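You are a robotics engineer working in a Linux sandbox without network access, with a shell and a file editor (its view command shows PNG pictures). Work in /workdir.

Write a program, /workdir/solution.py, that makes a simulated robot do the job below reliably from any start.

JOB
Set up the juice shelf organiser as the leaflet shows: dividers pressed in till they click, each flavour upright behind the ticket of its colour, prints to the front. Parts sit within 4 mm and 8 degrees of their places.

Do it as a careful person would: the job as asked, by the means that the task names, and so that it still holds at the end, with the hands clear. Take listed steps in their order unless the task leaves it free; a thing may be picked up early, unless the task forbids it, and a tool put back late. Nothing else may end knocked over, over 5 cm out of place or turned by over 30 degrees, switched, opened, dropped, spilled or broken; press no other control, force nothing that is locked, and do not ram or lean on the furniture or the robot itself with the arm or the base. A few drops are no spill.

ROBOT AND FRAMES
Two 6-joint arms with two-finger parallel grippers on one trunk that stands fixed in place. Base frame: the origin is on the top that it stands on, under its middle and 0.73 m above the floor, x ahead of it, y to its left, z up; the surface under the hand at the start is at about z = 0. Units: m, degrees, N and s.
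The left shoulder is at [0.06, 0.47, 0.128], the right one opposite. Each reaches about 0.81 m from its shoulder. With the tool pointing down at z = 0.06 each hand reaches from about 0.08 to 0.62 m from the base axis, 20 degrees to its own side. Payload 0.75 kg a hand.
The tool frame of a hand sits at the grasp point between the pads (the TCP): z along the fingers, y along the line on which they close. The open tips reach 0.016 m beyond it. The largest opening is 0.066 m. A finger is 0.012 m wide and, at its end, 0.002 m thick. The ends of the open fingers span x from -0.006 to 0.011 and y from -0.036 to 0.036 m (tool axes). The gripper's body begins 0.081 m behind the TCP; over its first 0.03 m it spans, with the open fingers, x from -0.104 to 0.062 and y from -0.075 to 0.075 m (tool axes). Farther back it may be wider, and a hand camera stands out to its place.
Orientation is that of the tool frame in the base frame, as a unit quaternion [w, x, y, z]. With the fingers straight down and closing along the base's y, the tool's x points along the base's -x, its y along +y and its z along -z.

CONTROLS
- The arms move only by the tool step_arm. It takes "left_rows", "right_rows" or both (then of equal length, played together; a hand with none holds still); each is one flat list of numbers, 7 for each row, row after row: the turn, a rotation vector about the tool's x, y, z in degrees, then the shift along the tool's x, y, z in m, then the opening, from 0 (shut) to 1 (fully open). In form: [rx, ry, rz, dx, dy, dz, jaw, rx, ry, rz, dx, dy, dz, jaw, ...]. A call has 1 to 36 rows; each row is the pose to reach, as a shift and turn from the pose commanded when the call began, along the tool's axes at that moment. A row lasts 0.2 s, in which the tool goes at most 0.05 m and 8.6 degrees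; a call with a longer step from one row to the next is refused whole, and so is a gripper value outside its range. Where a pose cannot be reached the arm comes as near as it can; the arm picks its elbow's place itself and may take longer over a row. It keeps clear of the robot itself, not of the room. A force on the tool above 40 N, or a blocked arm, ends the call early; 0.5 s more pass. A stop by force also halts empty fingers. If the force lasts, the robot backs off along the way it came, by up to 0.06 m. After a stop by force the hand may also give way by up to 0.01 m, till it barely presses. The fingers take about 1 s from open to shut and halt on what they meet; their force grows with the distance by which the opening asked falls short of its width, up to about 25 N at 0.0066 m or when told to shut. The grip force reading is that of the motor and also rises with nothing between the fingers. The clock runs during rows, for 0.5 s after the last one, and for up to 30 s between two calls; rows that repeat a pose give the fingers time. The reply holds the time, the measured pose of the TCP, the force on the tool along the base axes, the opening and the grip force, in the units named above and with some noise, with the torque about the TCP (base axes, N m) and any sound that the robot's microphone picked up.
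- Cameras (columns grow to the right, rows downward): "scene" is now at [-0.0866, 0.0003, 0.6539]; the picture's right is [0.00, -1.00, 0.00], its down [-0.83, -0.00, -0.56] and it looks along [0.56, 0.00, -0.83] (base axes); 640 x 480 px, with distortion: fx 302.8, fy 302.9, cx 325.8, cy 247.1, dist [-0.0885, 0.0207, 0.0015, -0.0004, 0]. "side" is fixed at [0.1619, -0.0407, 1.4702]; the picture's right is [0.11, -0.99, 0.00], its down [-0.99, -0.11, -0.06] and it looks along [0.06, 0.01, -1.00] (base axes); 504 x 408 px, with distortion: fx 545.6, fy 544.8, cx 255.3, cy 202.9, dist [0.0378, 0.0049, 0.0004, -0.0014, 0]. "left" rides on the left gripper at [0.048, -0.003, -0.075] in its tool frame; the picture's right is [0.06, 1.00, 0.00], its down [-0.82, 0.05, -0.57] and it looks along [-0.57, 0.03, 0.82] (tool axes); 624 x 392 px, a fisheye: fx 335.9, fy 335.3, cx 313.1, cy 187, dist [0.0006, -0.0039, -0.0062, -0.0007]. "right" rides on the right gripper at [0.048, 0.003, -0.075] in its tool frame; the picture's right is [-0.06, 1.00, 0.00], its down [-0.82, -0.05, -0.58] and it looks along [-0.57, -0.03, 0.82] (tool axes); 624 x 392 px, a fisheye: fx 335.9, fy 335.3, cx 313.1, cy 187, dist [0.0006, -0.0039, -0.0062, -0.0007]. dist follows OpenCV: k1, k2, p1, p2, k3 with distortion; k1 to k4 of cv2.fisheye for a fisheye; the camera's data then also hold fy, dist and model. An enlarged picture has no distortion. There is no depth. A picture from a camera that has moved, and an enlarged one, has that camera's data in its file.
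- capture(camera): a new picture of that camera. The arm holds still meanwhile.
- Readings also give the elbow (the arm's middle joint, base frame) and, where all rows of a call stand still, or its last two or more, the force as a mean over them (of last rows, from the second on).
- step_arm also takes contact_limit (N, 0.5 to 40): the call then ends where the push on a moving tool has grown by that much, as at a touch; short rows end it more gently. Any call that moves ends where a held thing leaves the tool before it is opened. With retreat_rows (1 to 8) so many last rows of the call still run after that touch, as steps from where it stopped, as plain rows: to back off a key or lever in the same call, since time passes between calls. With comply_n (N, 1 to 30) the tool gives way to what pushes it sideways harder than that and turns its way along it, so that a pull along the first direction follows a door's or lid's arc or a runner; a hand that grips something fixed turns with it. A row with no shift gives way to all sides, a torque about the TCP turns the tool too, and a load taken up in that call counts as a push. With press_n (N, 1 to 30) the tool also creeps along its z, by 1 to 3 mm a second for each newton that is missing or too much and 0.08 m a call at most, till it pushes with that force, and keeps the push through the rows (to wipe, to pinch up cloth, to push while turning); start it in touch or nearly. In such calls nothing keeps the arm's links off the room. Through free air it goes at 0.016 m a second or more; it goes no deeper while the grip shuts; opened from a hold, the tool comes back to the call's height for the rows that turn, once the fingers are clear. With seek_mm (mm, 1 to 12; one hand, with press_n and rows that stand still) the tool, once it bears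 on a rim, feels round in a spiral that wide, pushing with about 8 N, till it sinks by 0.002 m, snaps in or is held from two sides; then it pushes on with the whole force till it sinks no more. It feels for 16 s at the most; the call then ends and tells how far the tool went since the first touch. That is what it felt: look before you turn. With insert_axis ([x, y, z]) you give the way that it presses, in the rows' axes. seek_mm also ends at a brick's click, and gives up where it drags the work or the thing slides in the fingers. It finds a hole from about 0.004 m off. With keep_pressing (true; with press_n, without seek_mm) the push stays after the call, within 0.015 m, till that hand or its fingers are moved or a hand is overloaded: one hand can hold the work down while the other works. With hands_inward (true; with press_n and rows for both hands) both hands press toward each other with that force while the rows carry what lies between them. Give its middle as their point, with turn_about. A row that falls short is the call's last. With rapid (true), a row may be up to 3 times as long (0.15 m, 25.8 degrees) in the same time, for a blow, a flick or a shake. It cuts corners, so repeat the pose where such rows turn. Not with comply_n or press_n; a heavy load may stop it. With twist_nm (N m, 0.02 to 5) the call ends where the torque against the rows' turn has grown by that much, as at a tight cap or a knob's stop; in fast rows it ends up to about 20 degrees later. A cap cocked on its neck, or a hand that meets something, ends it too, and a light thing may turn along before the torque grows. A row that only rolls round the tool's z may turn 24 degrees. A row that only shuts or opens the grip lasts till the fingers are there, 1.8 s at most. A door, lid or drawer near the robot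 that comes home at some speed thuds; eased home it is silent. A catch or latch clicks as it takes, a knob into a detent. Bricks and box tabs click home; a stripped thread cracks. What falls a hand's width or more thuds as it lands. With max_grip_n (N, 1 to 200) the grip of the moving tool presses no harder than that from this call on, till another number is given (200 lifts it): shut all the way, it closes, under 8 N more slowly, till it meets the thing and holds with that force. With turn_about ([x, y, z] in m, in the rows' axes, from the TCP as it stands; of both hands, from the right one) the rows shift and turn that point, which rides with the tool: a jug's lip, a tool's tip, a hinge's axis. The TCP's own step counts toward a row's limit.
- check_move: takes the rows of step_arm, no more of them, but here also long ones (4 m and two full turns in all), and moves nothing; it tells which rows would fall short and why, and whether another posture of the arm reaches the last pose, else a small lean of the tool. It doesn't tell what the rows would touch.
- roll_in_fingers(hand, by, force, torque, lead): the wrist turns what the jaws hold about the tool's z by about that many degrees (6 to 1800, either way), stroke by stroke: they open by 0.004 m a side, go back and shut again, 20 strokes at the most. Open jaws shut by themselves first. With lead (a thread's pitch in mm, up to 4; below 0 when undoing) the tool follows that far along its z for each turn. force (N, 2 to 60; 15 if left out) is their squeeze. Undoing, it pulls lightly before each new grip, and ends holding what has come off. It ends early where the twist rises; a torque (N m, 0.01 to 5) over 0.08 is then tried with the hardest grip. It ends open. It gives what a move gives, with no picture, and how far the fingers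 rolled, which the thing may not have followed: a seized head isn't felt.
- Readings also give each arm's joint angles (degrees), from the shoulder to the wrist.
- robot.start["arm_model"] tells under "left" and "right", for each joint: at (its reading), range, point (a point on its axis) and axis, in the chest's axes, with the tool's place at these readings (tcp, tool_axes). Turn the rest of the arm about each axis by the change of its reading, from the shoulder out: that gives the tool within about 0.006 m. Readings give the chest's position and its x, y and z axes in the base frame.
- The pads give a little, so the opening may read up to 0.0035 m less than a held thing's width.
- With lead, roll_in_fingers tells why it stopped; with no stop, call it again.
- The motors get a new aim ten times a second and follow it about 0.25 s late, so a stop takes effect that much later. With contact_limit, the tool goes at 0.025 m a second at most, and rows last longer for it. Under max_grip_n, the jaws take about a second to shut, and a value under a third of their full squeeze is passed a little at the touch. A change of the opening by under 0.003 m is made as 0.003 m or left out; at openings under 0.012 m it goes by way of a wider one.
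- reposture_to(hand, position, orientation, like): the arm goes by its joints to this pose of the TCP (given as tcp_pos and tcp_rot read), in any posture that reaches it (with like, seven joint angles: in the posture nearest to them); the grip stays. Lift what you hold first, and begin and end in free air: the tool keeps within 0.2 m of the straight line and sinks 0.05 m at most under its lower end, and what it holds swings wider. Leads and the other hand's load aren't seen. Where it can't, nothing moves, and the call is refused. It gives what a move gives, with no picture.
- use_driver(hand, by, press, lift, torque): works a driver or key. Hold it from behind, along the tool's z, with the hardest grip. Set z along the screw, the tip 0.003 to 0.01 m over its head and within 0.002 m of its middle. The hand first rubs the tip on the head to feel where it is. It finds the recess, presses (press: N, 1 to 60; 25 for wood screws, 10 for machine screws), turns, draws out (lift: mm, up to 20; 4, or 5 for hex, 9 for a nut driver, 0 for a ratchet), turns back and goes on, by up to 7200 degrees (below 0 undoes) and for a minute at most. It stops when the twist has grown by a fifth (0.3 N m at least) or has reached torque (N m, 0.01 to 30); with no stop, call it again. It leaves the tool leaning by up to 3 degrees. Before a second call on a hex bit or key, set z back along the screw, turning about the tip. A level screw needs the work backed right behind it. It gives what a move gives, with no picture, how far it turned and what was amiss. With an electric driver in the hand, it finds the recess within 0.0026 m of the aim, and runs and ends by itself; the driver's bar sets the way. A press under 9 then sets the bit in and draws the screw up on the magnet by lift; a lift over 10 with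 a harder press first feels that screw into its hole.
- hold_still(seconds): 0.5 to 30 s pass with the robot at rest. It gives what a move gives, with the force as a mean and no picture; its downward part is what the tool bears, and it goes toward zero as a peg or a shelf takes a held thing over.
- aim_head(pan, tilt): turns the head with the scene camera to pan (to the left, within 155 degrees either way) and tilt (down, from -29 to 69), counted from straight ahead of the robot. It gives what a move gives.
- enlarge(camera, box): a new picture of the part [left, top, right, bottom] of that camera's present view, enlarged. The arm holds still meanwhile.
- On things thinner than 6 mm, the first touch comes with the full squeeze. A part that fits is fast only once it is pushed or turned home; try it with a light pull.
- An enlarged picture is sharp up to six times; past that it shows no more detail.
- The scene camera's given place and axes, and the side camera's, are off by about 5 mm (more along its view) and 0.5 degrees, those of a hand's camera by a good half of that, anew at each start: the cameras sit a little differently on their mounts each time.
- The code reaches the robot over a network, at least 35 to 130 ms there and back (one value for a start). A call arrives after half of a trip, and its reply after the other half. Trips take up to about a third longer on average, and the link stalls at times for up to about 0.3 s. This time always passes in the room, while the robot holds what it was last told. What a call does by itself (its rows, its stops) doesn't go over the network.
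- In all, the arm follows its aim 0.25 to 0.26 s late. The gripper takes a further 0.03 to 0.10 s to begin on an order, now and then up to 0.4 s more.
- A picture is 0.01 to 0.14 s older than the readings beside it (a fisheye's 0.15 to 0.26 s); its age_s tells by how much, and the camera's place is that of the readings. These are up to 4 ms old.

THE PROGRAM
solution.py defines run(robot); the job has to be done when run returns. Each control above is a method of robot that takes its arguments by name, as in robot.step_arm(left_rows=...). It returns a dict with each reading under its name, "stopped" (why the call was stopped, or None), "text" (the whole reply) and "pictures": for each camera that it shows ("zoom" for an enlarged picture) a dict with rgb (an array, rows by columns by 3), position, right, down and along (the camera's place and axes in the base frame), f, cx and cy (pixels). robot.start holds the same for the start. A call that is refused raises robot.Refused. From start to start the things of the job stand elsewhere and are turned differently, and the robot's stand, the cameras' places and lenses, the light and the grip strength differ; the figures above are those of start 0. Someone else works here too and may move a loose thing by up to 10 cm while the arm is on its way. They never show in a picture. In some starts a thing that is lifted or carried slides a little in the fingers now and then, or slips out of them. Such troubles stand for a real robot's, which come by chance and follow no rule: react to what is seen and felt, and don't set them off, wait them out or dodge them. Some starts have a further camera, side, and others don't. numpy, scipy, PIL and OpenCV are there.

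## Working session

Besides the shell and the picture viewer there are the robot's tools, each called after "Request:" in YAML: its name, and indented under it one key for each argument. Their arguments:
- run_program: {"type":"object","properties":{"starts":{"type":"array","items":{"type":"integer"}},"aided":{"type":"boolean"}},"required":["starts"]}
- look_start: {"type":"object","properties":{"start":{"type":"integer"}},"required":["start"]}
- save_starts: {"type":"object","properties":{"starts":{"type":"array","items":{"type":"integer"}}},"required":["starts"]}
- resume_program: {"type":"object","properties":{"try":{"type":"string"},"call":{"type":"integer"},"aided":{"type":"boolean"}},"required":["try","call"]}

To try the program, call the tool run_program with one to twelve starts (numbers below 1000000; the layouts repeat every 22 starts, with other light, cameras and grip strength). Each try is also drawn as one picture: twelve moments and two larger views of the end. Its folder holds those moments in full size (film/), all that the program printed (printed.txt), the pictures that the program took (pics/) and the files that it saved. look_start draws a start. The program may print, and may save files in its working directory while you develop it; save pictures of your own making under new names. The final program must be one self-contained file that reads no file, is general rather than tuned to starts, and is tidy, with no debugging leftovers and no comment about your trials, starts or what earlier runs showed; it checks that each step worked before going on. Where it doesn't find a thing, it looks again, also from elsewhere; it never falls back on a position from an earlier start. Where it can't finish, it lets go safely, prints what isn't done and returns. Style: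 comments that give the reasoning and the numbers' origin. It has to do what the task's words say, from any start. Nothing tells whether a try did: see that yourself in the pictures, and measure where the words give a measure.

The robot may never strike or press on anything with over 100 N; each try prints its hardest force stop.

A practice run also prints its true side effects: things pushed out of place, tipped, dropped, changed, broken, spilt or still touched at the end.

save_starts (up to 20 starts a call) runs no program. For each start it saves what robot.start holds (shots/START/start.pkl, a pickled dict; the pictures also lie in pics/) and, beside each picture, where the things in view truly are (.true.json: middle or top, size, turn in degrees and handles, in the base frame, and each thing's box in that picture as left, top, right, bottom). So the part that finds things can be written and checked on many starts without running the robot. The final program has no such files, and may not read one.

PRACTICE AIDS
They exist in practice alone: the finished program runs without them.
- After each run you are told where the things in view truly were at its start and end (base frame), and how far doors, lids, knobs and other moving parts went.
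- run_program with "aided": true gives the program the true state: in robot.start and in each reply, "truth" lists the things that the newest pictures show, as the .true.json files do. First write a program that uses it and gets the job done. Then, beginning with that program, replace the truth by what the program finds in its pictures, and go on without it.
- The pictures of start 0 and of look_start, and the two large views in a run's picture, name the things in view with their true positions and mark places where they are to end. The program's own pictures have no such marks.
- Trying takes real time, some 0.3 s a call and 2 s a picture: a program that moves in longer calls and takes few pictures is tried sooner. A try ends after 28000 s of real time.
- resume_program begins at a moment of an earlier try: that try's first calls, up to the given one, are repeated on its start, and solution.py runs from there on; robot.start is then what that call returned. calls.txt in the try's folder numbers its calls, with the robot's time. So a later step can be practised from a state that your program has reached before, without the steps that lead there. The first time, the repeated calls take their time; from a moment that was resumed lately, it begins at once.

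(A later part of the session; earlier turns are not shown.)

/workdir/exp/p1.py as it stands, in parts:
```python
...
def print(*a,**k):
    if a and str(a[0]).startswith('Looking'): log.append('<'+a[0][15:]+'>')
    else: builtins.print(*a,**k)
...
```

Request:
run_program:
  starts: [99,72,82,73]
  aided: true

```text
start 99: the program ran to its end; ended at 1652 s after 740 calls; force stops 0; side effects: none; picture: runs/041_start99/film.png
truly, at the start (base frame, m): lane deck middle [0.287, -0.06, 0.008], turned 84.0 degrees; back stop middle [0.372, 0.258, 0.045], turned 32.0 degrees; back stop middle [0.495, 0.201, 0.018], turned 118.0 degrees; back stop middle [0.274, 0.258, 0.045], turned -51.0 degrees; guava shelf ticket middle [0.215, 0.23, 0.031], turned -90.0 degrees; litchi shelf ticket middle [0.215, 0.38, 0.031], turned -90.0 degrees; orange shelf ticket middle [0.215, 0.305, 0.031], turned -90.0 degrees; guava drink carton middle [0.107, -0.24, 0.06], turned 10.0 degrees; litchi drink carton middle [0.209, -0.379, 0.068], turned 3.0 degrees; orange drink carton middle [0.255, -0.315, 0.068], turned 43.0 degrees; guava drink carton middle [0.297, -0.554, 0.028], turned 92.0 degrees; litchi drink carton middle [0.425, -0.233, 0.068], turned 117.0 degrees; orange drink carton middle [0.422, -0.347, 0.068], turned -151.0 degrees; lane divider middle [0.385, 0.41, 0.034], turned -90.0 degrees; lane divider middle [0.385, 0.374, 0.034], turned -90.0 degrees; lane divider middle [0.385, 0.338, 0.034], turned -90.0 degrees
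truly, at the end (base frame, m): lane deck middle [0.226, -0.016, 0.008], turned 170.0 degrees; back stop middle [0.219, -0.051, 0.042], turned 170.0 degrees; back stop middle [0.154, -0.039, 0.042], turned 170.0 degrees; back stop middle [0.285, -0.062, 0.042], turned 170.0 degrees; guava shelf ticket middle [0.303, 0.039, 0.027], turned 170.0 degrees; litchi shelf ticket middle [0.237, 0.049, 0.027], turned 170.0 degrees; orange shelf ticket middle [0.172, 0.062, 0.027], turned 170.0 degrees; guava drink carton middle [0.288, -0.026, 0.076], turned 169.0 degrees; litchi drink carton middle [0.234, 0.025, 0.076], turned 170.0 degrees; orange drink carton middle [0.162, -0.002, 0.076], turned 170.0 degrees; guava drink carton middle [0.299, 0.012, 0.076], turned 170.0 degrees; litchi drink carton middle [0.226, -0.017, 0.076], turned 168.0 degrees; orange drink carton middle [0.167, 0.038, 0.076], turned 170.0 degrees; lane divider middle [0.128, 0.001, 0.03], turned 170.0 degrees; lane divider middle [0.193, -0.01, 0.03], turned 170.0 degrees; lane divider middle [0.258, -0.022, 0.03], turned 170.0 degrees
Looking again: the front guava carton didn't stay
The organiser is set up.
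calls 740 robot 1652 s wall 3130 s mem 754 MB

start 72: the program ran to its end; ended at 1344 s after 606 calls; force stops 0; side effects: none; picture: runs/041_start72/film.png
truly, at the start (base frame, m): lane deck middle [0.303, 0.094, 0.008], turned 13.0 degrees; back stop middle [0.441, 0.35, 0.045], turned -35.0 degrees; back stop middle [0.359, 0.214, 0.022], turned 16.0 degrees; back stop middle [0.45, 0.21, 0.014], turned -37.0 degrees; guava shelf ticket middle [0.256, 0.284, 0.031], turned -79.0 degrees; litchi shelf ticket middle [0.227, 0.432, 0.031], turned -79.0 degrees; orange shelf ticket middle [0.242, 0.358, 0.031], turned -79.0 degrees; guava drink carton middle [0.106, -0.159, 0.06], turned 100.0 degrees; litchi drink carton middle [0.178, -0.15, 0.06], turned -27.0 degrees; orange drink carton middle [0.27, -0.394, 0.068], turned -170.0 degrees; guava drink carton middle [0.464, -0.064, 0.019], turned -28.0 degrees; litchi drink carton middle [0.371, -0.493, 0.027], turned 91.0 degrees; orange drink carton middle [0.493, -0.323, 0.068], turned 55.0 degrees; lane divider middle [0.388, 0.493, 0.034], turned -79.0 degrees; lane divider middle [0.395, 0.458, 0.034], turned -79.0 degrees; lane divider middle [0.402, 0.423, 0.034], turned -79.0 degrees
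truly, at the end (base frame, m): lane deck middle [0.235, 0.043, 0.008], turned 6.0 degrees; back stop middle [0.231, 0.078, 0.042], turned 7.0 degrees; back stop middle [0.165, 0.071, 0.042], turned 6.0 degrees; back stop middle [0.297, 0.086, 0.042], turned 6.0 degrees; guava shelf ticket middle [0.178, -0.03, 0.027], turned 6.0 degrees; litchi shelf ticket middle [0.243, -0.022, 0.027], turned 7.0 degrees; orange shelf ticket middle [0.308, -0.014, 0.027], turned 6.0 degrees; guava drink carton middle [0.17, 0.036, 0.076], turned 6.0 degrees; litchi drink carton middle [0.236, 0.043, 0.076], turned 7.0 degrees; orange drink carton middle [0.307, 0.01, 0.076], turned 8.0 degrees; guava drink carton middle [0.174, -0.006, 0.076], turned 7.0 degrees; litchi drink carton middle [0.241, 0.002, 0.076], turned 6.0 degrees; orange drink carton middle [0.303, 0.05, 0.076], turned 6.0 degrees; lane divider middle [0.334, 0.054, 0.03], turned 7.0 degrees; lane divider middle [0.268, 0.047, 0.03], turned -174.0 degrees; lane divider middle [0.202, 0.039, 0.03], turned -174.0 degrees
The organiser is set up.
calls 606 robot 1343 s wall 2254 s mem 711 MB

start 82: the program ran to its end; ended at 1320 s after 605 calls; force stops 0; side effects: none; picture: runs/041_start82/film.png
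truly, at the start (base frame, m): lane deck middle [0.286, 0.014, 0.008], turned 88.0 degrees; back stop middle [0.322, 0.358, 0.044], turned 70.0 degrees; back stop middle [0.336, 0.208, 0.036], turned -134.0 degrees; back stop middle [0.47, 0.208, 0.036], turned 164.0 degrees; guava shelf ticket middle [0.25, 0.326, 0.031], turned -96.0 degrees; litchi shelf ticket middle [0.266, 0.475, 0.031], turned -96.0 degrees; orange shelf ticket middle [0.258, 0.4, 0.031], turned -96.0 degrees; guava drink carton middle [0.168, -0.145, 0.06], turned -175.0 degrees; litchi drink carton middle [0.268, -0.234, 0.068], turned -30.0 degrees; orange drink carton middle [0.143, -0.333, 0.024], turned 41.0 degrees; guava drink carton middle [0.547, -0.497, 0.021], turned 5.0 degrees; litchi drink carton middle [0.494, -0.165, 0.068], turned -117.0 degrees; orange drink carton middle [0.481, -0.312, 0.068], turned 61.0 degrees; lane divider middle [0.438, 0.487, 0.034], turned -96.0 degrees; lane divider middle [0.434, 0.451, 0.034], turned -96.0 degrees; lane divider middle [0.43, 0.415, 0.034], turned -96.0 degrees
truly, at the end (base frame, m): lane deck middle [0.228, 0.001, 0.008], turned 167.0 degrees; back stop middle [0.284, -0.049, 0.042], turned 167.0 degrees; back stop middle [0.156, -0.018, 0.042], turned 167.0 degrees; back stop middle [0.22, -0.033, 0.042], turned 167.0 degrees; guava shelf ticket middle [0.307, 0.05, 0.027], turned 167.0 degrees; litchi shelf ticket middle [0.243, 0.065, 0.027], turned 167.0 degrees; orange shelf ticket middle [0.178, 0.08, 0.027], turned 167.0 degrees; guava drink carton middle [0.293, -0.014, 0.076], turned 167.0 degrees; litchi drink carton middle [0.239, 0.041, 0.076], turned 165.0 degrees; orange drink carton middle [0.173, 0.058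, 0.076], turned 166.0 degrees; guava drink carton middle [0.301, 0.027, 0.076], turned 166.0 degrees; litchi drink carton middle [0.227, 0.001, 0.076], turned 165.0 degrees; orange drink carton middle [0.163, 0.016, 0.076], turned 165.0 degrees; lane divider middle [0.131, 0.023, 0.03], turned 167.0 degrees; lane divider middle [0.196, 0.008, 0.03], turned 167.0 degrees; lane divider middle [0.26, -0.007, 0.03], turned 167.0 degrees
The organiser is set up.
calls 605 robot 1319 s wall 1879 s mem 739 MB

start 73: the program ran to its end; ended at 1471 s after 664 calls; force stops 0; side effects: none; picture: runs/041_start73/film.png
truly, at the start (base frame, m): lane deck middle [0.383, 0.0, 0.008], turned 172.0 degrees; back stop middle [0.459, 0.55, 0.014], turned 174.0 degrees; back stop middle [0.505, 0.215, 0.036], turned 82.0 degrees; back stop middle [0.539, 0.5, 0.036], turned -88.0 degrees; guava shelf ticket middle [0.265, 0.28, 0.031], turned -90.0 degrees; litchi shelf ticket middle [0.265, 0.43, 0.031], turned -90.0 degrees; orange shelf ticket middle [0.265, 0.355, 0.031], turned -90.0 degrees; guava drink carton middle [0.134, -0.296, 0.06], turned 65.0 degrees; litchi drink carton middle [0.162, -0.178, 0.06], turned -9.0 degrees; orange drink carton middle [0.256, -0.171, 0.068], turned 99.0 degrees; guava drink carton middle [0.55, -0.481, 0.021], turned -142.0 degrees; litchi drink carton middle [0.39, -0.069, 0.035], turned 10.0 degrees; orange drink carton middle [0.37, -0.325, 0.068], turned -15.0 degrees; lane divider middle [0.435, 0.46, 0.034], turned -90.0 degrees; lane divider middle [0.435, 0.424, 0.034], turned -90.0 degrees; lane divider middle [0.435, 0.388, 0.034], turned -90.0 degrees
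truly, at the end (base frame, m): lane deck middle [0.229, -0.008, 0.008], turned 176.0 degrees; back stop middle [0.161, -0.038, 0.042], turned 176.0 degrees; back stop middle [0.226, -0.043, 0.042], turned 176.0 degrees; back stop middle [0.292, -0.048, 0.042], turned 176.0 degrees; guava shelf ticket middle [0.3, 0.055, 0.027], turned 176.0 degrees; litchi shelf ticket middle [0.234, 0.058, 0.027], turned 176.0 degrees; orange shelf ticket middle [0.168, 0.064, 0.027], turned 176.0 degrees; guava drink carton middle [0.294, -0.012, 0.076], turned 174.0 degrees; litchi drink carton middle [0.232, 0.032, 0.076], turned 175.0 degrees; orange drink carton middle [0.162, -0.002, 0.076], turned 176.0 degrees; guava drink carton middle [0.297, 0.028, 0.076], turned 176.0 degrees; litchi drink carton middle [0.229, -0.008, 0.076], turned 175.0 degrees; orange drink carton middle [0.166, 0.038, 0.076], turned 175.0 degrees; lane divider middle [0.13, 0.0, 0.03], turned 176.0 degrees; lane divider middle [0.196, -0.005, 0.03], turned 175.0 degrees; lane divider middle [0.262, -0.01, 0.03], turned 175.0 degrees
The organiser is set up.
calls 664 robot 1469 s wall 2033 s mem 641 MB
```

```bash
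cd /workdir && ls runs/041_start99 && for r in 99 72 82 73; do echo "== $r"; ./ev 041_start$r; done; grep -l "truly" -r runs/041_start99 --include=*.txt --include=*.json | head -3; cat exp/acc.py | head -30
```

```text
calls.txt
dbg
film
film.png
log.txt
pics
printed.txt
snap
solution.py
== 99
94  lower divider False [324.3 -26.9] lean 1 [-0.7 -1.5 5.1 0.3 0.5] [-99.4 -1.7]
406  check back guava True 2.9 mm 0.5 [-63.3 -0.0] TRUE [-63.0 0.1]
441  check back litchi True 2.2 mm 1.6 [-0.3 1.2] TRUE [-0.2 1.0]
477  check back orange True 1.5 mm 0.2 [66.0 -2.3] TRUE [65.5 -2.7]
550  check front guava False 0.8 mm 0.8 [-66.5 -41.6]
550  : the front guava didn't stay
563  search [('guava', '[309.6 8.5]', '28', '0.76'), ('divider', '[344.8 -10.4]', '63', '0.40'), ('back stop', '[151.9 -
631  check front guava True 2.4 mm 0.9 [-67.3 -39.5] TRUE [-67.0 -40.3]
670  check front litchi True 1.2 mm 0.6 [0.3 -40.5] TRUE [-0.8 -41.8]
710  check front orange True 2.8 mm 1.5 [67.6 -42.2] TRUE [67.5 -42.9]
723  search [('guava', '[292.3 -23.2]', '1', '0.26')] 0
728  search [] 1
731  search [] 1
739  search [('guava', '[427.8 -108.4]', '91', '0.46')] 0
740  The organiser is set up.
== 72
378  check back guava True 1.4 mm 0.3 [-66.0 0.3] TRUE [-65.4 -0.2]
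404  check back litchi True 0.9 mm 1.1 [0.1 -0.2] TRUE [1.0 -0.1]
431  check back orange True 2.9 mm 1.5 [67.6 -2.1] TRUE [68.3 -1.1]
502  check front guava True 2.7 mm 1.4 [-67.5 -41.3] TRUE [-65.8 -42.4]
551  check front litchi True 1.7 mm 0.9 [0.8 -41.3] TRUE [1.7 -41.4]
593  check front orange True 1.6 mm 1.7 [67.2 -40.0] TRUE [68.2 -40.3]
606  The organiser is set up.
== 82
356  check back guava True 0.7 mm 0.6 [-66.5 -0.6] TRUE [-66.7 -0.0]
388  check back litchi True 1.5 mm 0.9 [1.3 -0.4] TRUE [1.0 0.2]
426  check back orange True 1.9 mm 1.2 [67.2 0.4] TRUE [66.7 0.0]
506  check front guava True 1.7 mm 0.2 [-65.2 -42.3] TRUE [-65.3 -41.8]
539  check front litchi True 1.3 mm 1.9 [-0.9 -41.8] TRUE [-1.7 -41.4]
592  check front orange True 1.7 mm 1.9 [66.5 -42.6] TRUE [66.4 -43.2]
605  The organiser is set up.
== 73
413  check back guava True 2.2 mm 1.8 [-64.9 0.4] TRUE [-65.1 -0.5]
441  check back litchi True 1.3 mm 0.3 [-0.3 0.2] TRUE [0.0 0.0]
480  check back orange True 1.4 mm 0.8 [66.7 -0.5] TRUE [67.3 -1.3]
574  check front guava True 1.6 mm 0.5 [-64.7 -40.5] TRUE [-65.3 -40.7]
609  check front litchi True 1.8 mm 0.5 [0.8 -39.5] TRUE [-0.2 -40.1]
651  check front orange True 1.3 mm 0.4 [66.9 -40.3] TRUE [66.1 -41.5]
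664  The organiser is set up.
import re,glob,sys,numpy as np
def v(s): return np.array(s.split(),float)
for run in sys.argv[1:]:
  for f in sorted(glob.glob('/workdir/runs/%s*/log.txt'%run)):
    h=lo=None
    for l in open(f):
        m=re.search(r'in_hand \w+ carton \[(.*?)\] share (\S+) views (\d) open \S+ \[(.*?)\] TRUE \[(.*?)\] yaw (\S+) tilt (\S+)',l)
        if m: h='hand %4.1f %4.1f %4.1f t%s'%(*(v(m[4])-v(m[5])),m[7])
        m=re.search(r'lower \w+ carton True .* lean (\d+) \[(.*?)\] \[(.*?)\] TRUE \[(.*?)\] yaw (\S+) tilt (\S+)',l)
        if m: lo=(m[1],v(m[2]),v(m[3]),v(m[4]),m[6])
        m=re.search(r'check \w+ \w+ carton (\w+) .* deg \[(.*?)\] TRUE \[(.*?)\]',l)
        if m and lo:
            t=v(m[3]); n=np.array([round(t[0]/66)*66,-1 if t[1]>-20 else -41]); e=t[:2]-n
            print(f[14:17]+f[23:-8],l.split()[0],h,'| lean',lo[0],'aim %4.1f %4.1f'%tuple(lo[1][:2]),'est-true %4.1f %4.1f t%s'%(*(lo[2]-lo[3])[:2],lo[4]),'| rel %4.1f %4.1f'%tuple((t-lo[3])[:2]),'| %.0f %.0f err %4.1f %4.1f = %.1f'%(*n,*e,np.hypot(*e)),m[1][0]); lo=None
```

View /workdir/runs/041_start99/film.png

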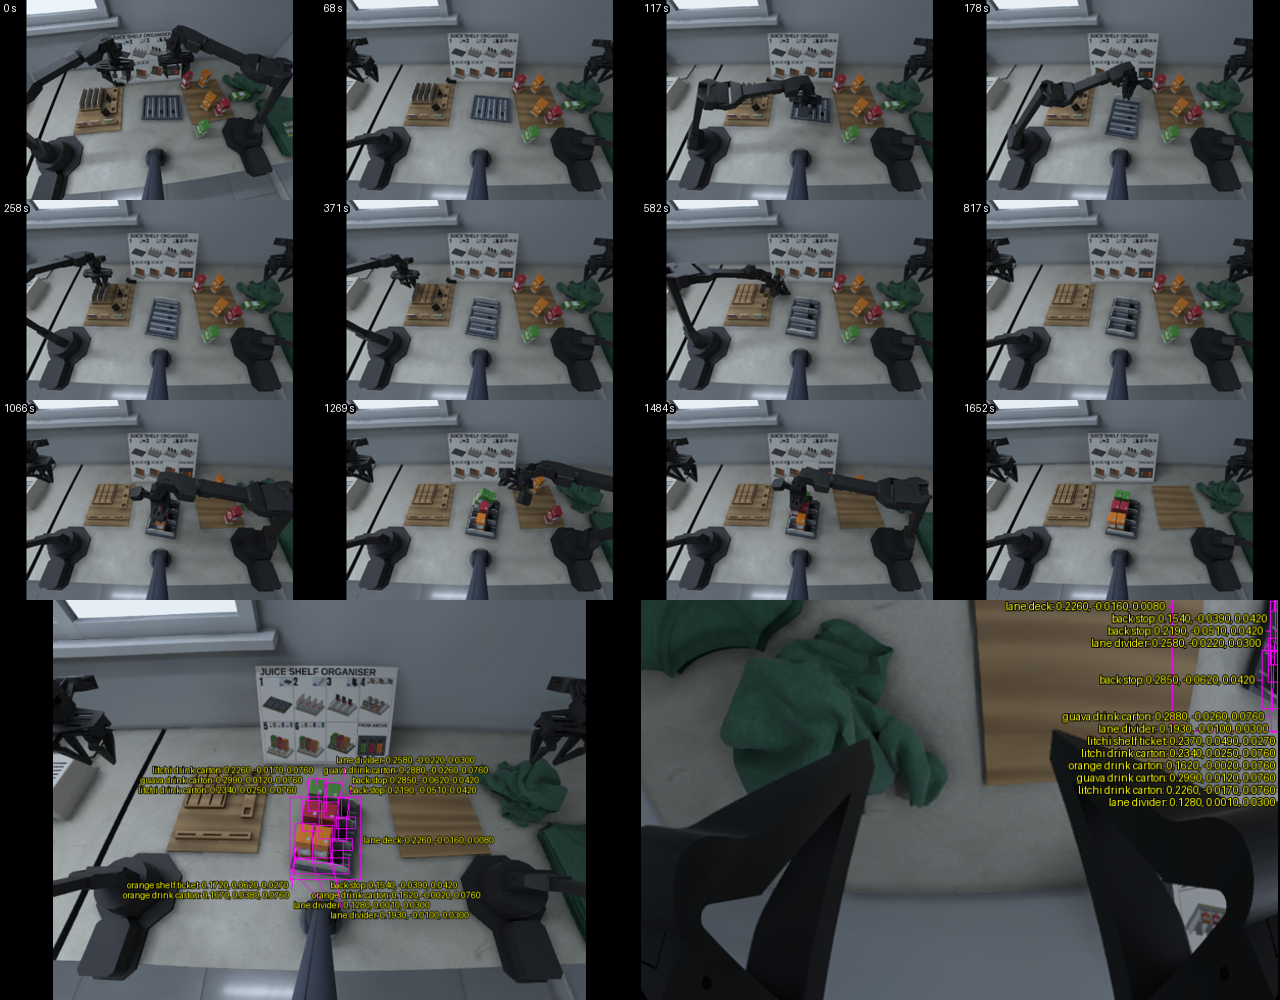

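```bash
cd /workdir && ./lg 041_start99 528 631 | cut -c1-190; ls runs/041_start99/dbg | awk -F_ '$1>=540 && $1<=600' | tr '\n' ' '
```

```text
540 1217    f 2 [0 2.4 -5.6 0.5 -0.2 -0.1] [-5.5 -11.0 2.8]
542 1219  look deck [-0.3 0.9 0 0 0 0.1] local [-0.2 0.2 0.1 0.1 0.1 0] sup 0.59 333
542 1219  lower guava carton True [298.3 18.7 16.0] lean 9 [-0.1 2.7 -7.5 0.8 0 -0.2] [-65.9 -40.5 68.4] 
545 1224  look deck [0.3 -0.2 0 0 0 -0.1] local [-1.0 0.3 -0.1 0.1 0.4 0] sup 0.80 273
546 1224  sight 02 2
549 1238  look deck [-1.8 0.7 0 0 0 0.5] local [0.4 0.9 0.3 0.2 -0.1 -0.1] sup 0.86 192
550 1238  sight 03 2
550 1238  check front guava carton False 0.8 mm 0.8 deg [-66.5 -41.6 76.0] 
550 1238 PRINT Looking again: the front guava carton didn't stay
563 1246  search [('guava carton', '[309.6 8.5 77.2]', '28', '0.76'), ('divider', '[344.8 -10.4 29.5]', '63', '0.40'), ('back stop', '[151.9
565 1269  look_at divider [7.1 -6.5 -13.1 26.1 117.9 -105.0] share -0.21
565 1269 survey missing []
569 1286  look deck [0.0 0 0 0 0 0] local [0.0 0 0 0 0 0] sup 0.60 179
569 1286  look_at guava carton [0.0 0 0 0 0 0] share 04
571 1291  look deck [1.0 0.1 0 0 0 -0.2] local [0.8 0 -1.3 0.2 -0.1 0.1] sup 0.89 142
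571 1291  look_at guava carton [12.7 -5.4 19.7 1.0 1.6 -0.6] share 0.73
573 1296  look deck [-0.8 -0.5 0 0 0 0.1] local [0.1 0.9 -1.1 0.3 0 0] sup 0.84 178
573 1296  look_at guava carton [-0.8 -0.6 0 0.1 -0.7 -0.1] share 0.60
574 1296 grip left guava carton [296.6 7.9 98.2] at [0.0 0 54.0] w 46 lean 4 open 64
582 1314  gripped 43.9 [0.4 0.5 -1.9 0.2 0.1 0]
586 1330  in_hand guava carton [0.3 0.5 0 0.5 -0.2 0] share 0.54 views 1 open 43.9 [-140.3 -147.4 83.6] TRUE [-140.8 -145.7 85.0] yaw 101 ti
592 1343    f 2 [0.2 0.9 -0.6 0.4 0.1 -0.2] [-2.3 4.8 4.3]
593 1345  lower guava carton True [390.0 110.0 -0.5] lean 30 [0.0 1.1 -0.4 0.4 0.3 -0.2] [-140.4 -147.8 59.0] TRUE [-140.5 -147.6 60.0] yaw 
595 1349 PULL divider False
597 1353  look_at guava carton [-1.2 -0.1 1.2 -0.2 0.4 -0.4] share 0.87
598 1353 grip left guava carton [390.9 110.5 60.6] at [0.0 0 99.0] w 46 lean 10 open 64
604 1366  gripped 44.3 [0.1 0.6 0.1 -0.2 0.1 0.1]
608 1382  look deck [-0.1 -0.2 0 0 0 0.1] local [0.3 0.5 -0.7 0.2 -0.1 0] sup 0.50 340
609 1382  in_hand guava carton [0.9 1.1 -1.7 0.8 -0.6 0.3] share 0.44 views 2 open 44.3 [-64.7 -41.2 123.1] TRUE [-64.7 -41.9 124.0] yaw 0 t
618 1403    f 2 [0.7 -1.3 -0.1 -0.3 0.1 -0.2] [5.9 -10.1 1.2]
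621 1405  look deck [0.0 0 0 0 0 0] local [0.0 0 0 0 0 0] sup 0.32 272
624 1412    f 2 [-1.0 0.6 -1.0 0.1 0.1 0] [-5.1 8.1 -1.8]
627 1414  look deck [0.0 0 0 0 0 0] local [0.0 0 0 0 0 0] sup 0.30 260
627 1414  lower guava carton True [298.4 19.0 16.0] lean 9 [-1.1 1.0 -1.1 0.2 0.1 0.1] [-67.0 -40.9 74.9] TRUE [-66.0 -40.1 76.0] yaw 0 tilt
630 1418  look deck [0.7 0.1 0 0 0 -0.1] local [-0.1 0.6 -0.2 0.2 0 0] sup 0.84 221
631 1418  sight 0.50 2
631 1418  check front guava carton True 2.4 mm 0.9 deg [-67.3 -39.5 75.2] TRUE [-67.0 -40.3 76.0] yaw 0 tilt 0
631 1418 PULL divider False
0546_check.pkl 0546_check0.jpg 0546_check1.jpg 0550_check.pkl 0550_check0.jpg 0550_check1.jpg 0565_at.pkl 0565_at0.jpg 0565_survey.pkl 0565_survey0.jpg 0569_at.pkl 0569_at0.jpg 0571_at.pkl 0571_at0.jpg 0573_at.pkl 0573_at0.jpg 0586_hand.pkl 0586_hand0.jpg 0597_at.pkl 0597_at0.jpg 
```

```bash
cd /workdir && cat src/j_work.py
```

```text
# ------------------------------------------------------------------ the job


class Seat:
    """A place in the deck for one part.  Slots and sockets are `depth` deep.  The part is aimed `back` mm behind it."""

    def __init__(self, name, shape, tint, x, y, depth, back=0):
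        self.name, self.shape, self.tint, self.depth, self.back = name, shape, tint, depth * MM, back * MM
        self.T = shift(x * MM, y * MM, (16 - depth) * MM)
        self.flips = (np.eye(4), turn(EZ, math.pi)) if shape is DIVIDER else (np.eye(4),)
        self.part = None

    def suits(self, body):
        return body.shape is self.shape and body.tint == self.tint

    def aims(self, deck):
        return [deck.T @ self.T @ shift(y=self.back) @ flip for flip in self.flips]

    def error(self, deck, body):
        """How far a part's middle or foot is from its place, and by how much it is turned."""
        ends = body.shape.middle * [0 * EZ, EZ]
        return min((np.linalg.norm(apply(T, ends) - apply(body.T, ends), axis=1).max(), apart(T, body.T)[1])
                   for T in (deck.T @ self.T @ flip for flip in self.flips))

    def holds(self, deck, body):
        """Whether a part is within the job's 4 mm and 8 degrees, less what the cameras may be off by."""
        distance, angle = self.error(deck, body)
        return distance < 2.9 * MM and angle < 6 * DEG


def seats_for(lanes):
    """The leaflet's steps in their order.  Its rows of cartons are only 3 mm apart, so each is aimed a little away."""
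    seats = [Seat("divider", DIVIDER, None, x, 0, 12) for x in SLOTS]
    seats += [Seat("back stop", STOP, "stop", x, 36, 10.5) for x in LANES]
    seats += [Seat(name + " ticket", TICKET, name, x, -66, 12) for x, name in zip(LANES, lanes)]
    return seats + [Seat(f"{row} {name} carton", CARTON, name, x, y, 0, back)
                    for row, y, back in (("back", -1, 0.7), ("front", -41, -0.7)) for x, name in zip(LANES, lanes)]


class Job:
    def __init__(self, world):
        self.world, self.planner, self.seats = world, Planner(world), seats_for(world.lanes)

    @property
    def loose(self):
        """The things that are neither in their seats nor in the tray's slots."""
        seated = [seat.part for seat in self.seats]
        return [b for b in self.world.things if b not in seated and not in_slot(b)]

    def to_do(self):
        for seat in self.seats:
            if seat.part not in self.world.things:
                seat.part = None
        return [seat for seat in self.seats if not seat.part]

    # -- skills

    def take(self, move, choose):
        """Goes to a thing, looks at it, grips it and lifts it clear.  `choose` plans anew after the look."""
        world, arm, body = self.world, move.arm, move.body
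        world.park(world.other(arm))
        seen_from_afar = False
        for _ in range(6):
            arm.jaw = move.access.opening / FULL_OPENING
            world.travel(arm, body.T @ move.grip.tool @ shift(z=-move.access.back))
            # From close by, a fold of cloth may hide a carton, and then the look from afar has to do.
            if not (world.look_at(arm, body) or seen_from_afar and body.shape is CARTON):
                if seen_from_afar or not (world.stand_off_from(body, [arm]) and world.look_at(arm, body)):
                    world.lose(body, mirage=True)
                    raise Trouble(f"the {body.name} isn't where it was")
                seen_from_afar = True
            move = choose(arm, body)
            if not move:
                return None
            tool = body.T @ move.grip.tool
            over = tool @ shift(z=-move.access.back)
            distance, angle = apart(arm.T, over)
            if distance < 0.022 and angle < 12 * DEG and not arm.is_barred(tool):
                break
        else:
            raise Trouble(f"can't settle on a grip for the {body.name}")
        self.planner.failures[body, id(move.grip)] += 0.7
        body.misses += 1
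        self.grip(arm, body, move.grip, move.access.opening, over)
        world.things.remove(body)
        body.fallen, body.misses = False, 0
        arm.way_out = [shift(*lift) @ arm.T for lift in move.access.lifts]
        self.come_out(arm)
        return move

    def grip(self, arm, body, grip, opening, over):
        tool = body.T @ grip.tool
        arm.jaw = opening / FULL_OPENING
        arm.go(over, speed=0.06)
        arm.way_out = [over]
        arm.edge_to(tool)
        if apart(arm.T, tool)[0] < 6 * MM:
            arm.settle(tool, 1.2 * MM)
        if apart(arm.T, tool)[0] > 3 * MM:
            raise Trouble(f"the fingers don't get to the {body.name}")
        if by_edges(body.shape, grip.width):  # on till the tips bear lightly on what it lies on
            arm.go(tool @ shift(z=SHORT_OF_EDGES + MM), speed=0.02, free=False, push=2)
        arm.fingers(0, SQUEEZE[body.shape])
        # The pads give, so the opening reads up to 3.5 mm less than the width.
        if not max(MM, grip.width - 5.5 * MM) < arm.opening < grip.width + 1.5 * MM:
            arm.fingers(opening)
            raise Trouble(f"the fingers missed the {body.name}")
        # Closing has drawn the thing to the middle between the pads.
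        off = apply(inv(tool), apply(arm.T, PADS)) - PADS
        arm.held, arm.grip = body, grip._replace(tool=grip.tool @ shift(off[0], 0, off[2]))

    @staticmethod
    def come_out(arm):
        way, arm.way_out = arm.way_out, []
        arm.go(*way, speed=0.06, free=False)

    def hover(self, arm, goals, flat):
        """Brings the held thing over one of the goals, which `goals()` gives as they are then believed to be,
        and measures there how it sits in the hand.  Returns that goal and its Access."""
        world, body, looked, doubts = self.world, arm.held, False, 0
        for _ in range(6):
            move = self.planner.best([body], [(0, T) for T in goals()], False, [arm])
            if not move:
                return None
            way = access(world.own_space(arm), body, arm.grip, move.goal, LEAVING)
            over = shift(*way.lifts[-1]) @ move.goal @ arm.grip.tool
            distance, angle = apart(arm.T, over)
            if distance > 8 * MM or angle > 4 * DEG or not looked:
                world.park(world.other(arm))
                world.travel(arm, over)
            if looked and distance < 0.035 and angle < 8 * DEG:
                return move.goal, way
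            views = [world.look(arm, flat)]
            if flat and body.shape is not TICKET:  # the head sees a ticket only edge on
                views += world.head_view(apply(arm.T, 0.03 * EZ), flat)
            # If the fingers hide too much of it, it is taken to sit as it was gripped; the rest goes by feel.
            # A carton is never so hidden, so it has to be put aside and looked at.
            doubts += world.look_in_hand(arm, views) < 0.2
            if doubts > 1 and flat and body.shape is CARTON:
                return None
            looked = doubts != 1
        raise Trouble(f"the {body.name} doesn't come to rest over its place")

    @staticmethod
    def entry(arm, goal, depth):
        """The poses by which the held part goes from above its hole till it is half in.  The chamfers can't guide
        the ends of a plate, which would rather swing in the pads.  So one corner dips in first and is slid to the
        slot's end, and that brings the other corner over the other end."""
        if arm.held.shape is STOP:
            return [goal @ shift(z=depth + z * MM) for z in (4, -6)]
        half = arm.held.shape.corners.max(0)[:2]
        along = np.eye(3)[half.argmax()]
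        along = along * np.sign(goal[:3, :3] @ along @ (goal - arm.shoulder)[:3, 3] + 1e-9)
        corner = shift(*along * half.max())
        tipped = corner @ turn(np.cross(EZ, along), min(5 * DEG, 5 * MM / half.max())) @ inv(corner)
        # The cameras see a divider's ends less well than a ticket's: to about 3 mm rather than 1.7 mm.
        play, dip = MM + 0.03 * half.max(), 4 * MM + 0.025 * half.max()
        steps = ((-play, 4 * MM, tipped), (-play, -dip, tipped), (0.72 * play, -dip, tipped), (MM, -6 * MM, np.eye(4)))
        return [goal @ shift(*along * ahead + EZ * (depth + z)) @ T for ahead, z, T in steps]

    def insert(self, arm, goal, depth, clicks, offset):
        """Pushes the held part into a hole.  Returns whether it got to the bottom, or clicked if it has to.
        An arm that meets a rim is shoved outward, so it aims `offset` towards its shoulder, at the rim that guides."""
        inward = offset * unit((arm.shoulder - goal)[:3, 3] * [1, 1, 0])
        if arm.held.shape in PLATES:
            across = goal[:3, arm.held.shape.corners.max(0).argmin()]
            inward = across * (across @ inward)
        mouth, *steps = [shift(*inward) @ T @ arm.grip.tool for T in self.entry(arm, goal, depth)]
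        arm.edge_to(mouth)
        arm.settle(mouth)
        arm.clicked = False
        arm.go(*steps, speed=0.02, free=False, push=0)
        for newtons in (8, 15, None):  # the chamfer has to overcome the friction of the joints, or of the deck
            lag = arm.T[2, 3] - steps[-1][2, 3]
            if lag < 3 * MM:
                break
            if not newtons:
                return False
            arm.go(shift(z=lag - MM) @ steps[-1], speed=0.02, free=False, push=newtons)
        tool = goal @ arm.grip.tool
        for newtons in range(8, 57, 8) if clicks else (5, 12):
            arm.go(tool, speed=0.02, free=False, push=newtons)
            height = arm.T[2, 3] - tool[2, 3]
            # What stops over half way in will drop in by itself, or has slid down in the pads and is at the bottom.
            done = arm.clicked if clicks else height < (2 if newtons < 8 else 6) * MM
            # The catch is in the last 3 mm, so higher up it is jammed.  The robot stops by itself at 40 N.
            if done or newtons > 8 and height > 3.6 * MM or arm.reply[arm.hand + "_force"][2] > 30:
                break
        arm.follow([arm.q], free=False)
        return done

    def set_down(self, arm, goal, flat):
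        """Stands the held thing down, anew if it then is off its place.  Returns its pose, or None if it didn't get down."""
        tool, lead = goal @ arm.grip.tool, np.eye(4)
        arm.edge_to(shift(z=5 * MM) @ tool)
        for _ in range(4):
            arm.settle(shift(z=5 * MM) @ lead @ tool)
            for newtons in (2, 5):
                arm.go(lead @ tool, speed=0.02, free=False, push=newtons)
                # Without a flat thing to go by, the errors of the arm's model and of the grip add up.
                if arm.T[2, 3] < tool[2, 3] + (2 if flat else 6.5) * MM:
                    break
            else:
                return None
            arm.follow([arm.q], free=False)
            if flat:  # the arm bends by a millimetre or two as it comes down and is rid of the weight
                was = flat.T
                self.world.look(arm, flat)
                goal, tool = (flat.T @ inv(was) @ T for T in (goal, tool))
            off = (apply(arm.T, PADS) - apply(tool, PADS))[:2]
            if np.linalg.norm(off) < 1.6 * MM:
                break
            lead = shift(*-0.3 * off) @ lead
        return shift(*off) @ goal

    def let_go(self, arm, goal, way):
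        body = arm.held
        body.T, arm.held = goal, None
        self.world.add(body)
        arm.way_out = [arm.T @ shift(z=-way.back)]
        arm.fingers(way.opening)
        self.come_out(arm)
        return body

    def put(self, arm, goals, flat=None, depth=0.0):
        """Puts the held thing down, or into a hole of a flat thing.  Returns it, or None if there is no way to."""
        for offset in (0.7, 1.5, -0.5, 2.3):
            found = self.hover(arm, goals, flat)
            if not found:
                return None
            goal, way = found
            poses = [shift(*lift) @ goal @ arm.grip.tool for lift in way.lifts]
            arm.go(*poses[::-1], speed=0.05)
            arm.way_out = poses
            arm.settle(poses[0], 1.2 * MM)
            clicks = arm.held.shape is DIVIDER and flat is self.world.deck
            if not depth:
                goal = self.set_down(arm, goal, flat)
            if self.insert(arm, goal, depth, clicks, offset * MM) if depth else goal is not None:
                self.planner.failures.clear()
                return self.let_go(arm, goal, way)
            self.come_out(arm)
        arm.grip = arm.grip._replace(final=False)  # so that it is gripped anew
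        raise Trouble(f"the {arm.held.name} doesn't go in")

    def pull_out(self, body):
        """Pulls a lying carton out of a tight place.  Returns whether there was a way to."""
        planned = body.shape is CARTON and body in self.world.things and self.planner.pull(body)
        move = planned and self.take(planned, lambda arm, _: self.planner.pull(body, [arm]))
        if move:
            move.arm.go(shift(z=4 * MM) @ move.goal @ move.arm.grip.tool, speed=0.02, free=False)  # the board may be under it
            self.let_go(move.arm, move.goal, move.access)
        return bool(planned)

    def hand_over(self, giver):
        """Passes a plate to the other hand, for a better grip.  Returns whether there was a way to."""
        world, body = self.world, giver.held
        aims = next((seat.aims(world.deck) for seat in self.to_do() if seat.suits(body)), [])
        goals = [(0, T) for T in aims] + [(1, T) for T in world.tray_slots(body.shape)]
        world.park(world.other(giver))
        world.look_in_hand(giver, [world.look(giver)])
        move = self.planner.handover(giver, goals)
        if not move:
            return False
        taker, way = move.arm, move.access
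        world.travel(giver, move.goal @ giver.grip.tool)
        body.T, taker.jaw = giver.T @ giver.load.T, way.opening / FULL_OPENING
        over = body.T @ move.grip.tool @ shift(z=-way.back)
        world.travel(taker, over)
        self.planner.failures[body, id(move.grip)] += 0.7
        self.grip(taker, body, move.grip, way.opening, over)
        giver.held, giver.way_out, taker.way_out = None, [giver.T @ shift(z=-0.06)], []
        giver.fingers(giver.opening + 0.012)
        self.come_out(giver)
        world.park(giver)
        taker.fingers(0, SQUEEZE[body.shape])
        if taker.opening < MM:
            raise Trouble(f"the {body.name} has slipped between the hands")
        return True

    def show(self, arm):
        """Holds a ticket's front up to the head, whose picture tells which way round it is in the fingers."""
        world, poses = self.world, airy_poses(TICKET)
        away = (poses[:, :3, 1] * unit(world.head.rig.T[:3, 3] - poses[:, :3, 3])).sum(1)
        _, T, _ = next(self.planner.in_the_air(arm, poses, 4 * away), (None,) * 3)
        if T is None:
            raise Trouble(f"no way to read the {arm.held.name}")
        world.park(world.other(arm))
        world.travel(arm, T @ arm.grip.tool)
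        seen = arm.held.at(arm.T @ arm.load.T)
        view = world.head.picture(seen.middle, 0.06)
        view.blockers, seen.unread = hand_bodies(arm.T, arm.opening), True
        starts = [view.T @ inv(camera) @ seen.T for camera in slide(view, [seen], [], 40, np.radians([-3, 0, 3]), count=3)]
        best_of([view], seen, [seen.T] + starts, [], lambda b: [near_to(b, b.T, 3 * MM, 3 * DEG)])
        tool = seen.T @ arm.grip.tool
        read_ticket(view, seen, [])
        tool = inv(seen.T) @ tool
        arm.held.unread, arm.grip = seen.unread, arm.grip._replace(tool=tool, final=from_above(tool))

    def sight(self, arm, seat, body):
        """Fits a part that has been put into a seat, and returns the share of it that the cameras make out."""
        world, seated = self.world, inv(self.world.deck.T) @ body.T
        views = [world.look(arm, world.deck)] + world.head_view(body.middle, world.deck)
        aimed, others = world.deck.T @ seated, world.bodies(body)
        trial = body.at(aimed)
        if not seat.depth:
            starts = [aimed @ shift(x * MM, y * MM) for x, y in itertools.product((0, -3, 3), repeat=2)]
            spread = ((4 * MM, 4 * MM, 0.5 * MM), (0.5 * DEG, 0.5 * DEG, 4 * DEG))
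            return best_of(views, body, starts, others, lambda b: [near_to(b, b.T, *spread)])
        # A hole holds a part to a fraction of a millimetre, unless it is only part way in, or only at one end.
        share, half = fit_in_hole(views, trial, aimed, others), body.shape.corners.max(0)[:2]
        middle, across = shift(*body.shape.middle), np.eye(3)[half.argmin()]
        starts = [shift(z=z * MM) @ trial.T @ middle @ turn(across, side * z * MM / half.max()) @ inv(middle)
                  for z in (0, 3, 6, 9, 12) for side in ((0, -1, 1) if 0 < z < 12 else (0,))]
        better = best_of(views, trial, starts, others, lambda b: [near_to(b, b.T, 3 * MM, 2 * DEG)])
        if better > max(0.3, share + 0.1) and not seat.holds(world.deck, trial):
            share, body.T = better, trial.T
        return share

    def check(self, seat, body, arm=None):
        """Counts a seat as filled if the part is seen in it: by the hand that let it go, or else from farther off."""
        world, deck, seated = self.world, self.world.deck, inv(self.world.deck.T) @ body.T
        enough = 0.35 if arm else 0.22  # less will do where the head has found it there as well
        near = (self.sight(arm, seat, body), inv(deck.T) @ body.T) if arm else (0, None)
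        if near[0] < 0.45 or not seat.holds(deck, body):
            body.T = deck.T @ seated
            arm = world.stand_off_from(body)
            share = self.sight(arm, seat, body) if arm else 0
            if seat.depth and near[0] > share:  # a carton shows better from afar, whatever the shares
                share, body.T = near[0], deck.T @ near[1]
            if share < enough:
                world.lose(body)
                raise Trouble(f"the {seat.name} didn't stay")
        if seat.holds(deck, body):
            seat.part, body.placed = body, True

    # -- what to do next

    def set_aside(self, body, kept_clear=(), depth=0):
        """Stands a thing on a free spot, or first something that keeps it from being taken."""
        world, planner, others = self.world, self.planner, [b for b in self.loose if b is not body]
        kept_clear = [world.deck, *kept_clear]
        for burden in planner.burdens(body, others) if depth < 2 and body in world.things else ():
            if self.set_aside(burden, kept_clear, depth + 1):
                return True
        move = planner.aside(body, kept_clear)
        tucked_in = planner.meets_cloth(move) and not planner.meets_cloth(planner.pull(body))
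        if (tucked_in or body.misses % 2) and self.pull_out(body):  # a miss may mean a fold that the head can't see
            return True
        if not move and body.shape in PLATES and body not in world.things:
            return self.hand_over(next(arm for arm in world.arms if arm.held is body))
        if not move:
            move = depth < 2 and planner.aside(body, kept_clear, others)
            return bool(move) and self.make_way(move, others, kept_clear, depth + 1) or self.pull_out(body)
        if not move.arm.held:
            move = self.take(move, lambda arm, _: planner.aside(body, kept_clear, arms=[arm]))
        elif body.shape in PLATES:
            self.put(move.arm, lambda: world.tray_slots(body.shape), world.tray, 14 * MM)
        if move and body.shape not in PLATES:
            planner.used_spots[body].append(body.at(move.goal))
            self.put(move.arm, lambda: [move.goal])
        return True

    def make_way(self, move, loose, kept_clear=(), depth=0):
        """Sets aside one of the loose things that are in a move's way.  Returns whether it could."""
        swept = self.planner.swept(move)
        met = self.planner.burdens(move.body, loose) + Pieces(loose).near(swept, 8 * MM)
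        return any(self.set_aside(body, [*kept_clear, *swept], depth) for body in met)

    def fill(self, seat):
        """Makes one move towards filling a seat."""
        world, planner = self.world, self.planner
        for arm in world.arms:
            if arm.held and arm.held.unread and not by_edges(TICKET, arm.grip.width):
                return self.show(arm)
        held = [arm.held for arm in world.arms if arm.held]
        if not held and any(self.set_aside(body) for body in world.things if body.fallen):  # it may cover a slot
            return
        parts = held or [b for b in world.things if seat.suits(b) and all(b is not s.part for s in self.seats)]
        if not parts:
            raise Trouble(f"can't find the {seat.name}")
        for body in parts:
            # It may have been put there, and a mishap have kept it from being checked.
            if not held and not body.unread and seat.holds(world.deck, body):
                return self.check(seat, body)

        def plan(bodies, **options):
            return planner.best(bodies, [(0, T) for T in seat.aims(world.deck)], True, **options)

        if seat.suits(parts[0]):
            move = plan([b for b in parts if b in held or not planner.burdens(b, self.loose)])
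            if move:
                if (held or self.take(move, lambda arm, body: plan([body], arms=[arm]))) and not move.body.unread:
                    if self.put(move.arm, lambda: seat.aims(world.deck), world.deck, seat.depth):
                        self.check(seat, move.body, move.arm)
                    else:
                        self.set_aside(move.body)
                return
            move = plan(parts, without=self.loose)
            if move and not held and self.make_way(move, [b for b in self.loose if b is not move.body]):
                return
        for body in sorted(parts, key=lambda b: tilt_of(b.T) < 10 * DEG):
            if (held or body in self.loose) and self.set_aside(body):
                return
        for body in parts if seat.shape is STOP and not held else ():  # it may be no back stop at all
            world.lose(body, mirage=True)
        raise Trouble(f"no way to take the {seat.name}")

    def bring_deck(self):
        """Makes one move towards having the deck where both arms reach all of it."""
        world, deck, loose = self.world, self.world.deck, self.loose
        poses, met = self.planner.deck_way(loose)
        hold = poses and self.planner.deck_grip(poses, loose)
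        held = [arm.held for arm in world.arms if arm.held]
        if held and (not hold or met or hold[2]) and self.set_aside(held[0]):
            return
        if not hold:
            raise Trouble("no way to move the deck")
        arm, grip, more = hold
        if met + more:
            if not any(self.set_aside(body, [deck.at(T) for T in poses[::2]] + [deck.at(poses[-1])]) for body in met + more):
                raise Trouble("can't clear the way for the deck")
            return
        world.park(world.other(arm))
        arm.jaw = (grip.width + 7 * MM) / FULL_OPENING
        world.travel(arm, shift(z=0.05) @ deck.T @ grip.tool)
        world.look(arm, deck)
        self.grip(arm, deck, grip, arm.jaw * FULL_OPENING, shift(z=0.02) @ deck.T @ grip.tool)
        arm.held = None
        try:
            path = [arm.joints(T @ grip.tool) for T in poses]
            if any(q is None for q in path):
                raise Trouble("the deck's way is out of reach")
            arm.follow(path, speed=0.05 if self.seats[-6].part else 0.08, free=False)
        finally:
            world.move_flat(deck, level_part(arm.T @ inv(grip.tool)))
            arm.follow([arm.q], free=False)
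            arm.way_out = [shift(z=0.05) @ arm.T]
            arm.fingers(grip.width + 7 * MM)
        self.come_out(arm)
        world.survey()

    def recover(self):
        """Gets the hands into free air and looks at the whole table again."""
        world = self.world
        for arm in world.arms:
            if arm.held and (arm.opening < max(MM, arm.grip.width - 5.5 * MM) or "left the tool" in arm.reply["text"]):
                arm.held.T = arm.T @ inv(arm.grip.tool)
                world.missing.append(arm.held)
                arm.held = None
            if arm.way_out:
                self.come_out(arm)
        world.survey()

    def work(self):
        """Goes on till all is seen to be in place, or till 25 moves in a row, or 8 mishaps, have brought no progress."""
        fewest, troubled = math.inf, False
        while True:
            if len(self.to_do()) < fewest:
                fewest, moves, troubles = len(self.to_do()), 0, 0
            if moves > 25 or troubles > 8:
                return
            moves += 1
            try:
                if troubled:
                    self.recover()
                troubled, seats = False, self.to_do()
                if not seats:
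                    self.world.survey()
                    if not self.to_do():
                        return
                elif self.planner.is_handy(self.world.deck.T):
                    self.fill(seats[0])
                else:
                    self.bring_deck()
            except Exception as mishap:  # also a refused call, or a fit to a picture that shows nothing of use
                print(f"Looking again: {mishap}")
                troubled, troubles = True, troubles + 1

    def leave(self):
        """Puts down what is still held, at worst just as it hangs, and takes the hands away.
        A step that fails must not keep the next from being tried."""
        for arm in self.world.arms:
                if arm.way_out:
                    self.come_out(arm)
                if arm.held and self.planner.aside(arm.held):
                    self.set_aside(arm.held)
                if arm.held:
                    ups = [(arm.T @ arm.load.T)[2, :3], -arm.grip.tool[:3, 2], *face_ups(arm.held.shape)]
                    spots = self.planner.free_poses(arm.held, ups, ())
                    self.put(arm, lambda: [T for _, T in spots])
                self.world.park(arm)


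def run(robot):
    cv2.setNumThreads(1)
    # Tilted by 58 degrees, the head sees from the top's near edge to the leaflet's head.
    for pan, tilt in ((0, 58), (5, 56), (-5, 60), (0, 54)):
        try:
            world = World(robot, pan, tilt)
            world.get_ready()
            break
        except Exception as mishap:
            print(f"Looking again: {mishap}")
    else:
        print("Not done: the whole job, since its parts couldn't be made out.")
        return
    job = Job(world)
    job.work()
    job.leave()
    left = [seat.name for seat in job.to_do()]
    print("Not done: " + ", ".join(left) if left else "The organiser is set up.")
```

```bash
cd /workdir && ./lg 041_start99 478 541 | cut -c1-200; ./py - <<'E'
import cv2,glob,numpy as np
fs=sorted(glob.glob('runs/041_start99/dbg/05[2-5]*.jpg')); print(fs)
ims=[cv2.resize(cv2.imread(f),(480,320)) for f in fs][:6]
while len(ims)%3: ims.append(np.zeros_like(ims[0]))
cv2.imwrite('v/a.jpg',np.vstack([np.hstack(ims[i:i+3]) for i in range(0,len(ims),3)]))
E
```

```text
480 1076  look_at guava carton [0.0 0 0 0 0 0] share 04
482 1083  look_at guava carton [-0.2 -2.2 2.2 0.6 -0.9 0.4] share 0.82
484 1089  look_at guava carton [0.0 0 0 0 0 0] share -0.10
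485 1089 grip right guava carton [290.9 -550.2 28.8] at [0.0 0 64.0] w 37 lean 24 open 55
491 1103  gripped 35.7 [-1.2 -0.4 -0.3 0 0 0.1]
495 1116  in_hand guava carton [-1.4 0.6 -5.4 0.6 2.0 -0.1] share 0.43 views 1 open 35.5 [-149.2 348.1 88.4] TRUE [-150.6 347.1 92.0] yaw 10
500 1128    f 2 [0.1 1.0 -1.9 -0.2 0 0.2] [2.7 -1.2 0.4]
503 1135    f 2 [0.8 -0.8 -1.5 0 -0.1 0.1] [0.4 -1.0 1.8]
506 1141    f 2 [-0.3 1.4 -1.3 0.4 -0.2 -0.1] [-0.5 -0.7 0.6]
509 1148    f 2 [-0.6 -0.3 -0.6 0 -0.1 0] [1.9 -0.7 1.0]
510 1150  lower guava carton True [310.0 -380.0 7.5] lean 62 [-0.3 0.4 -0.8 0.3 -0.1 -0.1] [-150.0 349.1 66.7] TRUE [-151.6 347.0 71.0] yaw 
514 1161  look_at guava carton [0.7 0.7 1.5 0.1 -0.3 -179.6] share 0.72
516 1165  look_at guava carton [-3.5 -0.3 0 -0.4 1.9 0.5] share 0.69
517 1165 grip right guava carton [309.2 -378.3 68.9] at [0.0 0 99.0] w 46 lean 10 open 64
523 1178  gripped 44.5 [-0.2 -1.3 0.7 0 0 0]
526 1188  look deck [0.7 0.8 0 0 0 0.2] local [0.4 0.6 0.1 0.2 -0.1 0] sup 0.46 428
527 1188  in_hand guava carton [3.1 0.5 -2.2 -0.4 -1.5 0.5] share 0.60 views 2 open 44.5 [-66.6 -63.3 132.0] TRUE [-66.0 -63.4 134.0] yaw 0 
540 1217    f 2 [0 2.4 -5.6 0.5 -0.2 -0.1] [-5.5 -11.0 2.8]
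['runs/041_start99/dbg/0527_hand0.jpg', 'runs/041_start99/dbg/0527_hand1.jpg', 'runs/041_start99/dbg/0546_check0.jpg', 'runs/041_start99/dbg/0546_check1.jpg', 'runs/041_start99/dbg/0550_check0.jpg', 'runs/041_start99/dbg/0550_check1.jpg']
```

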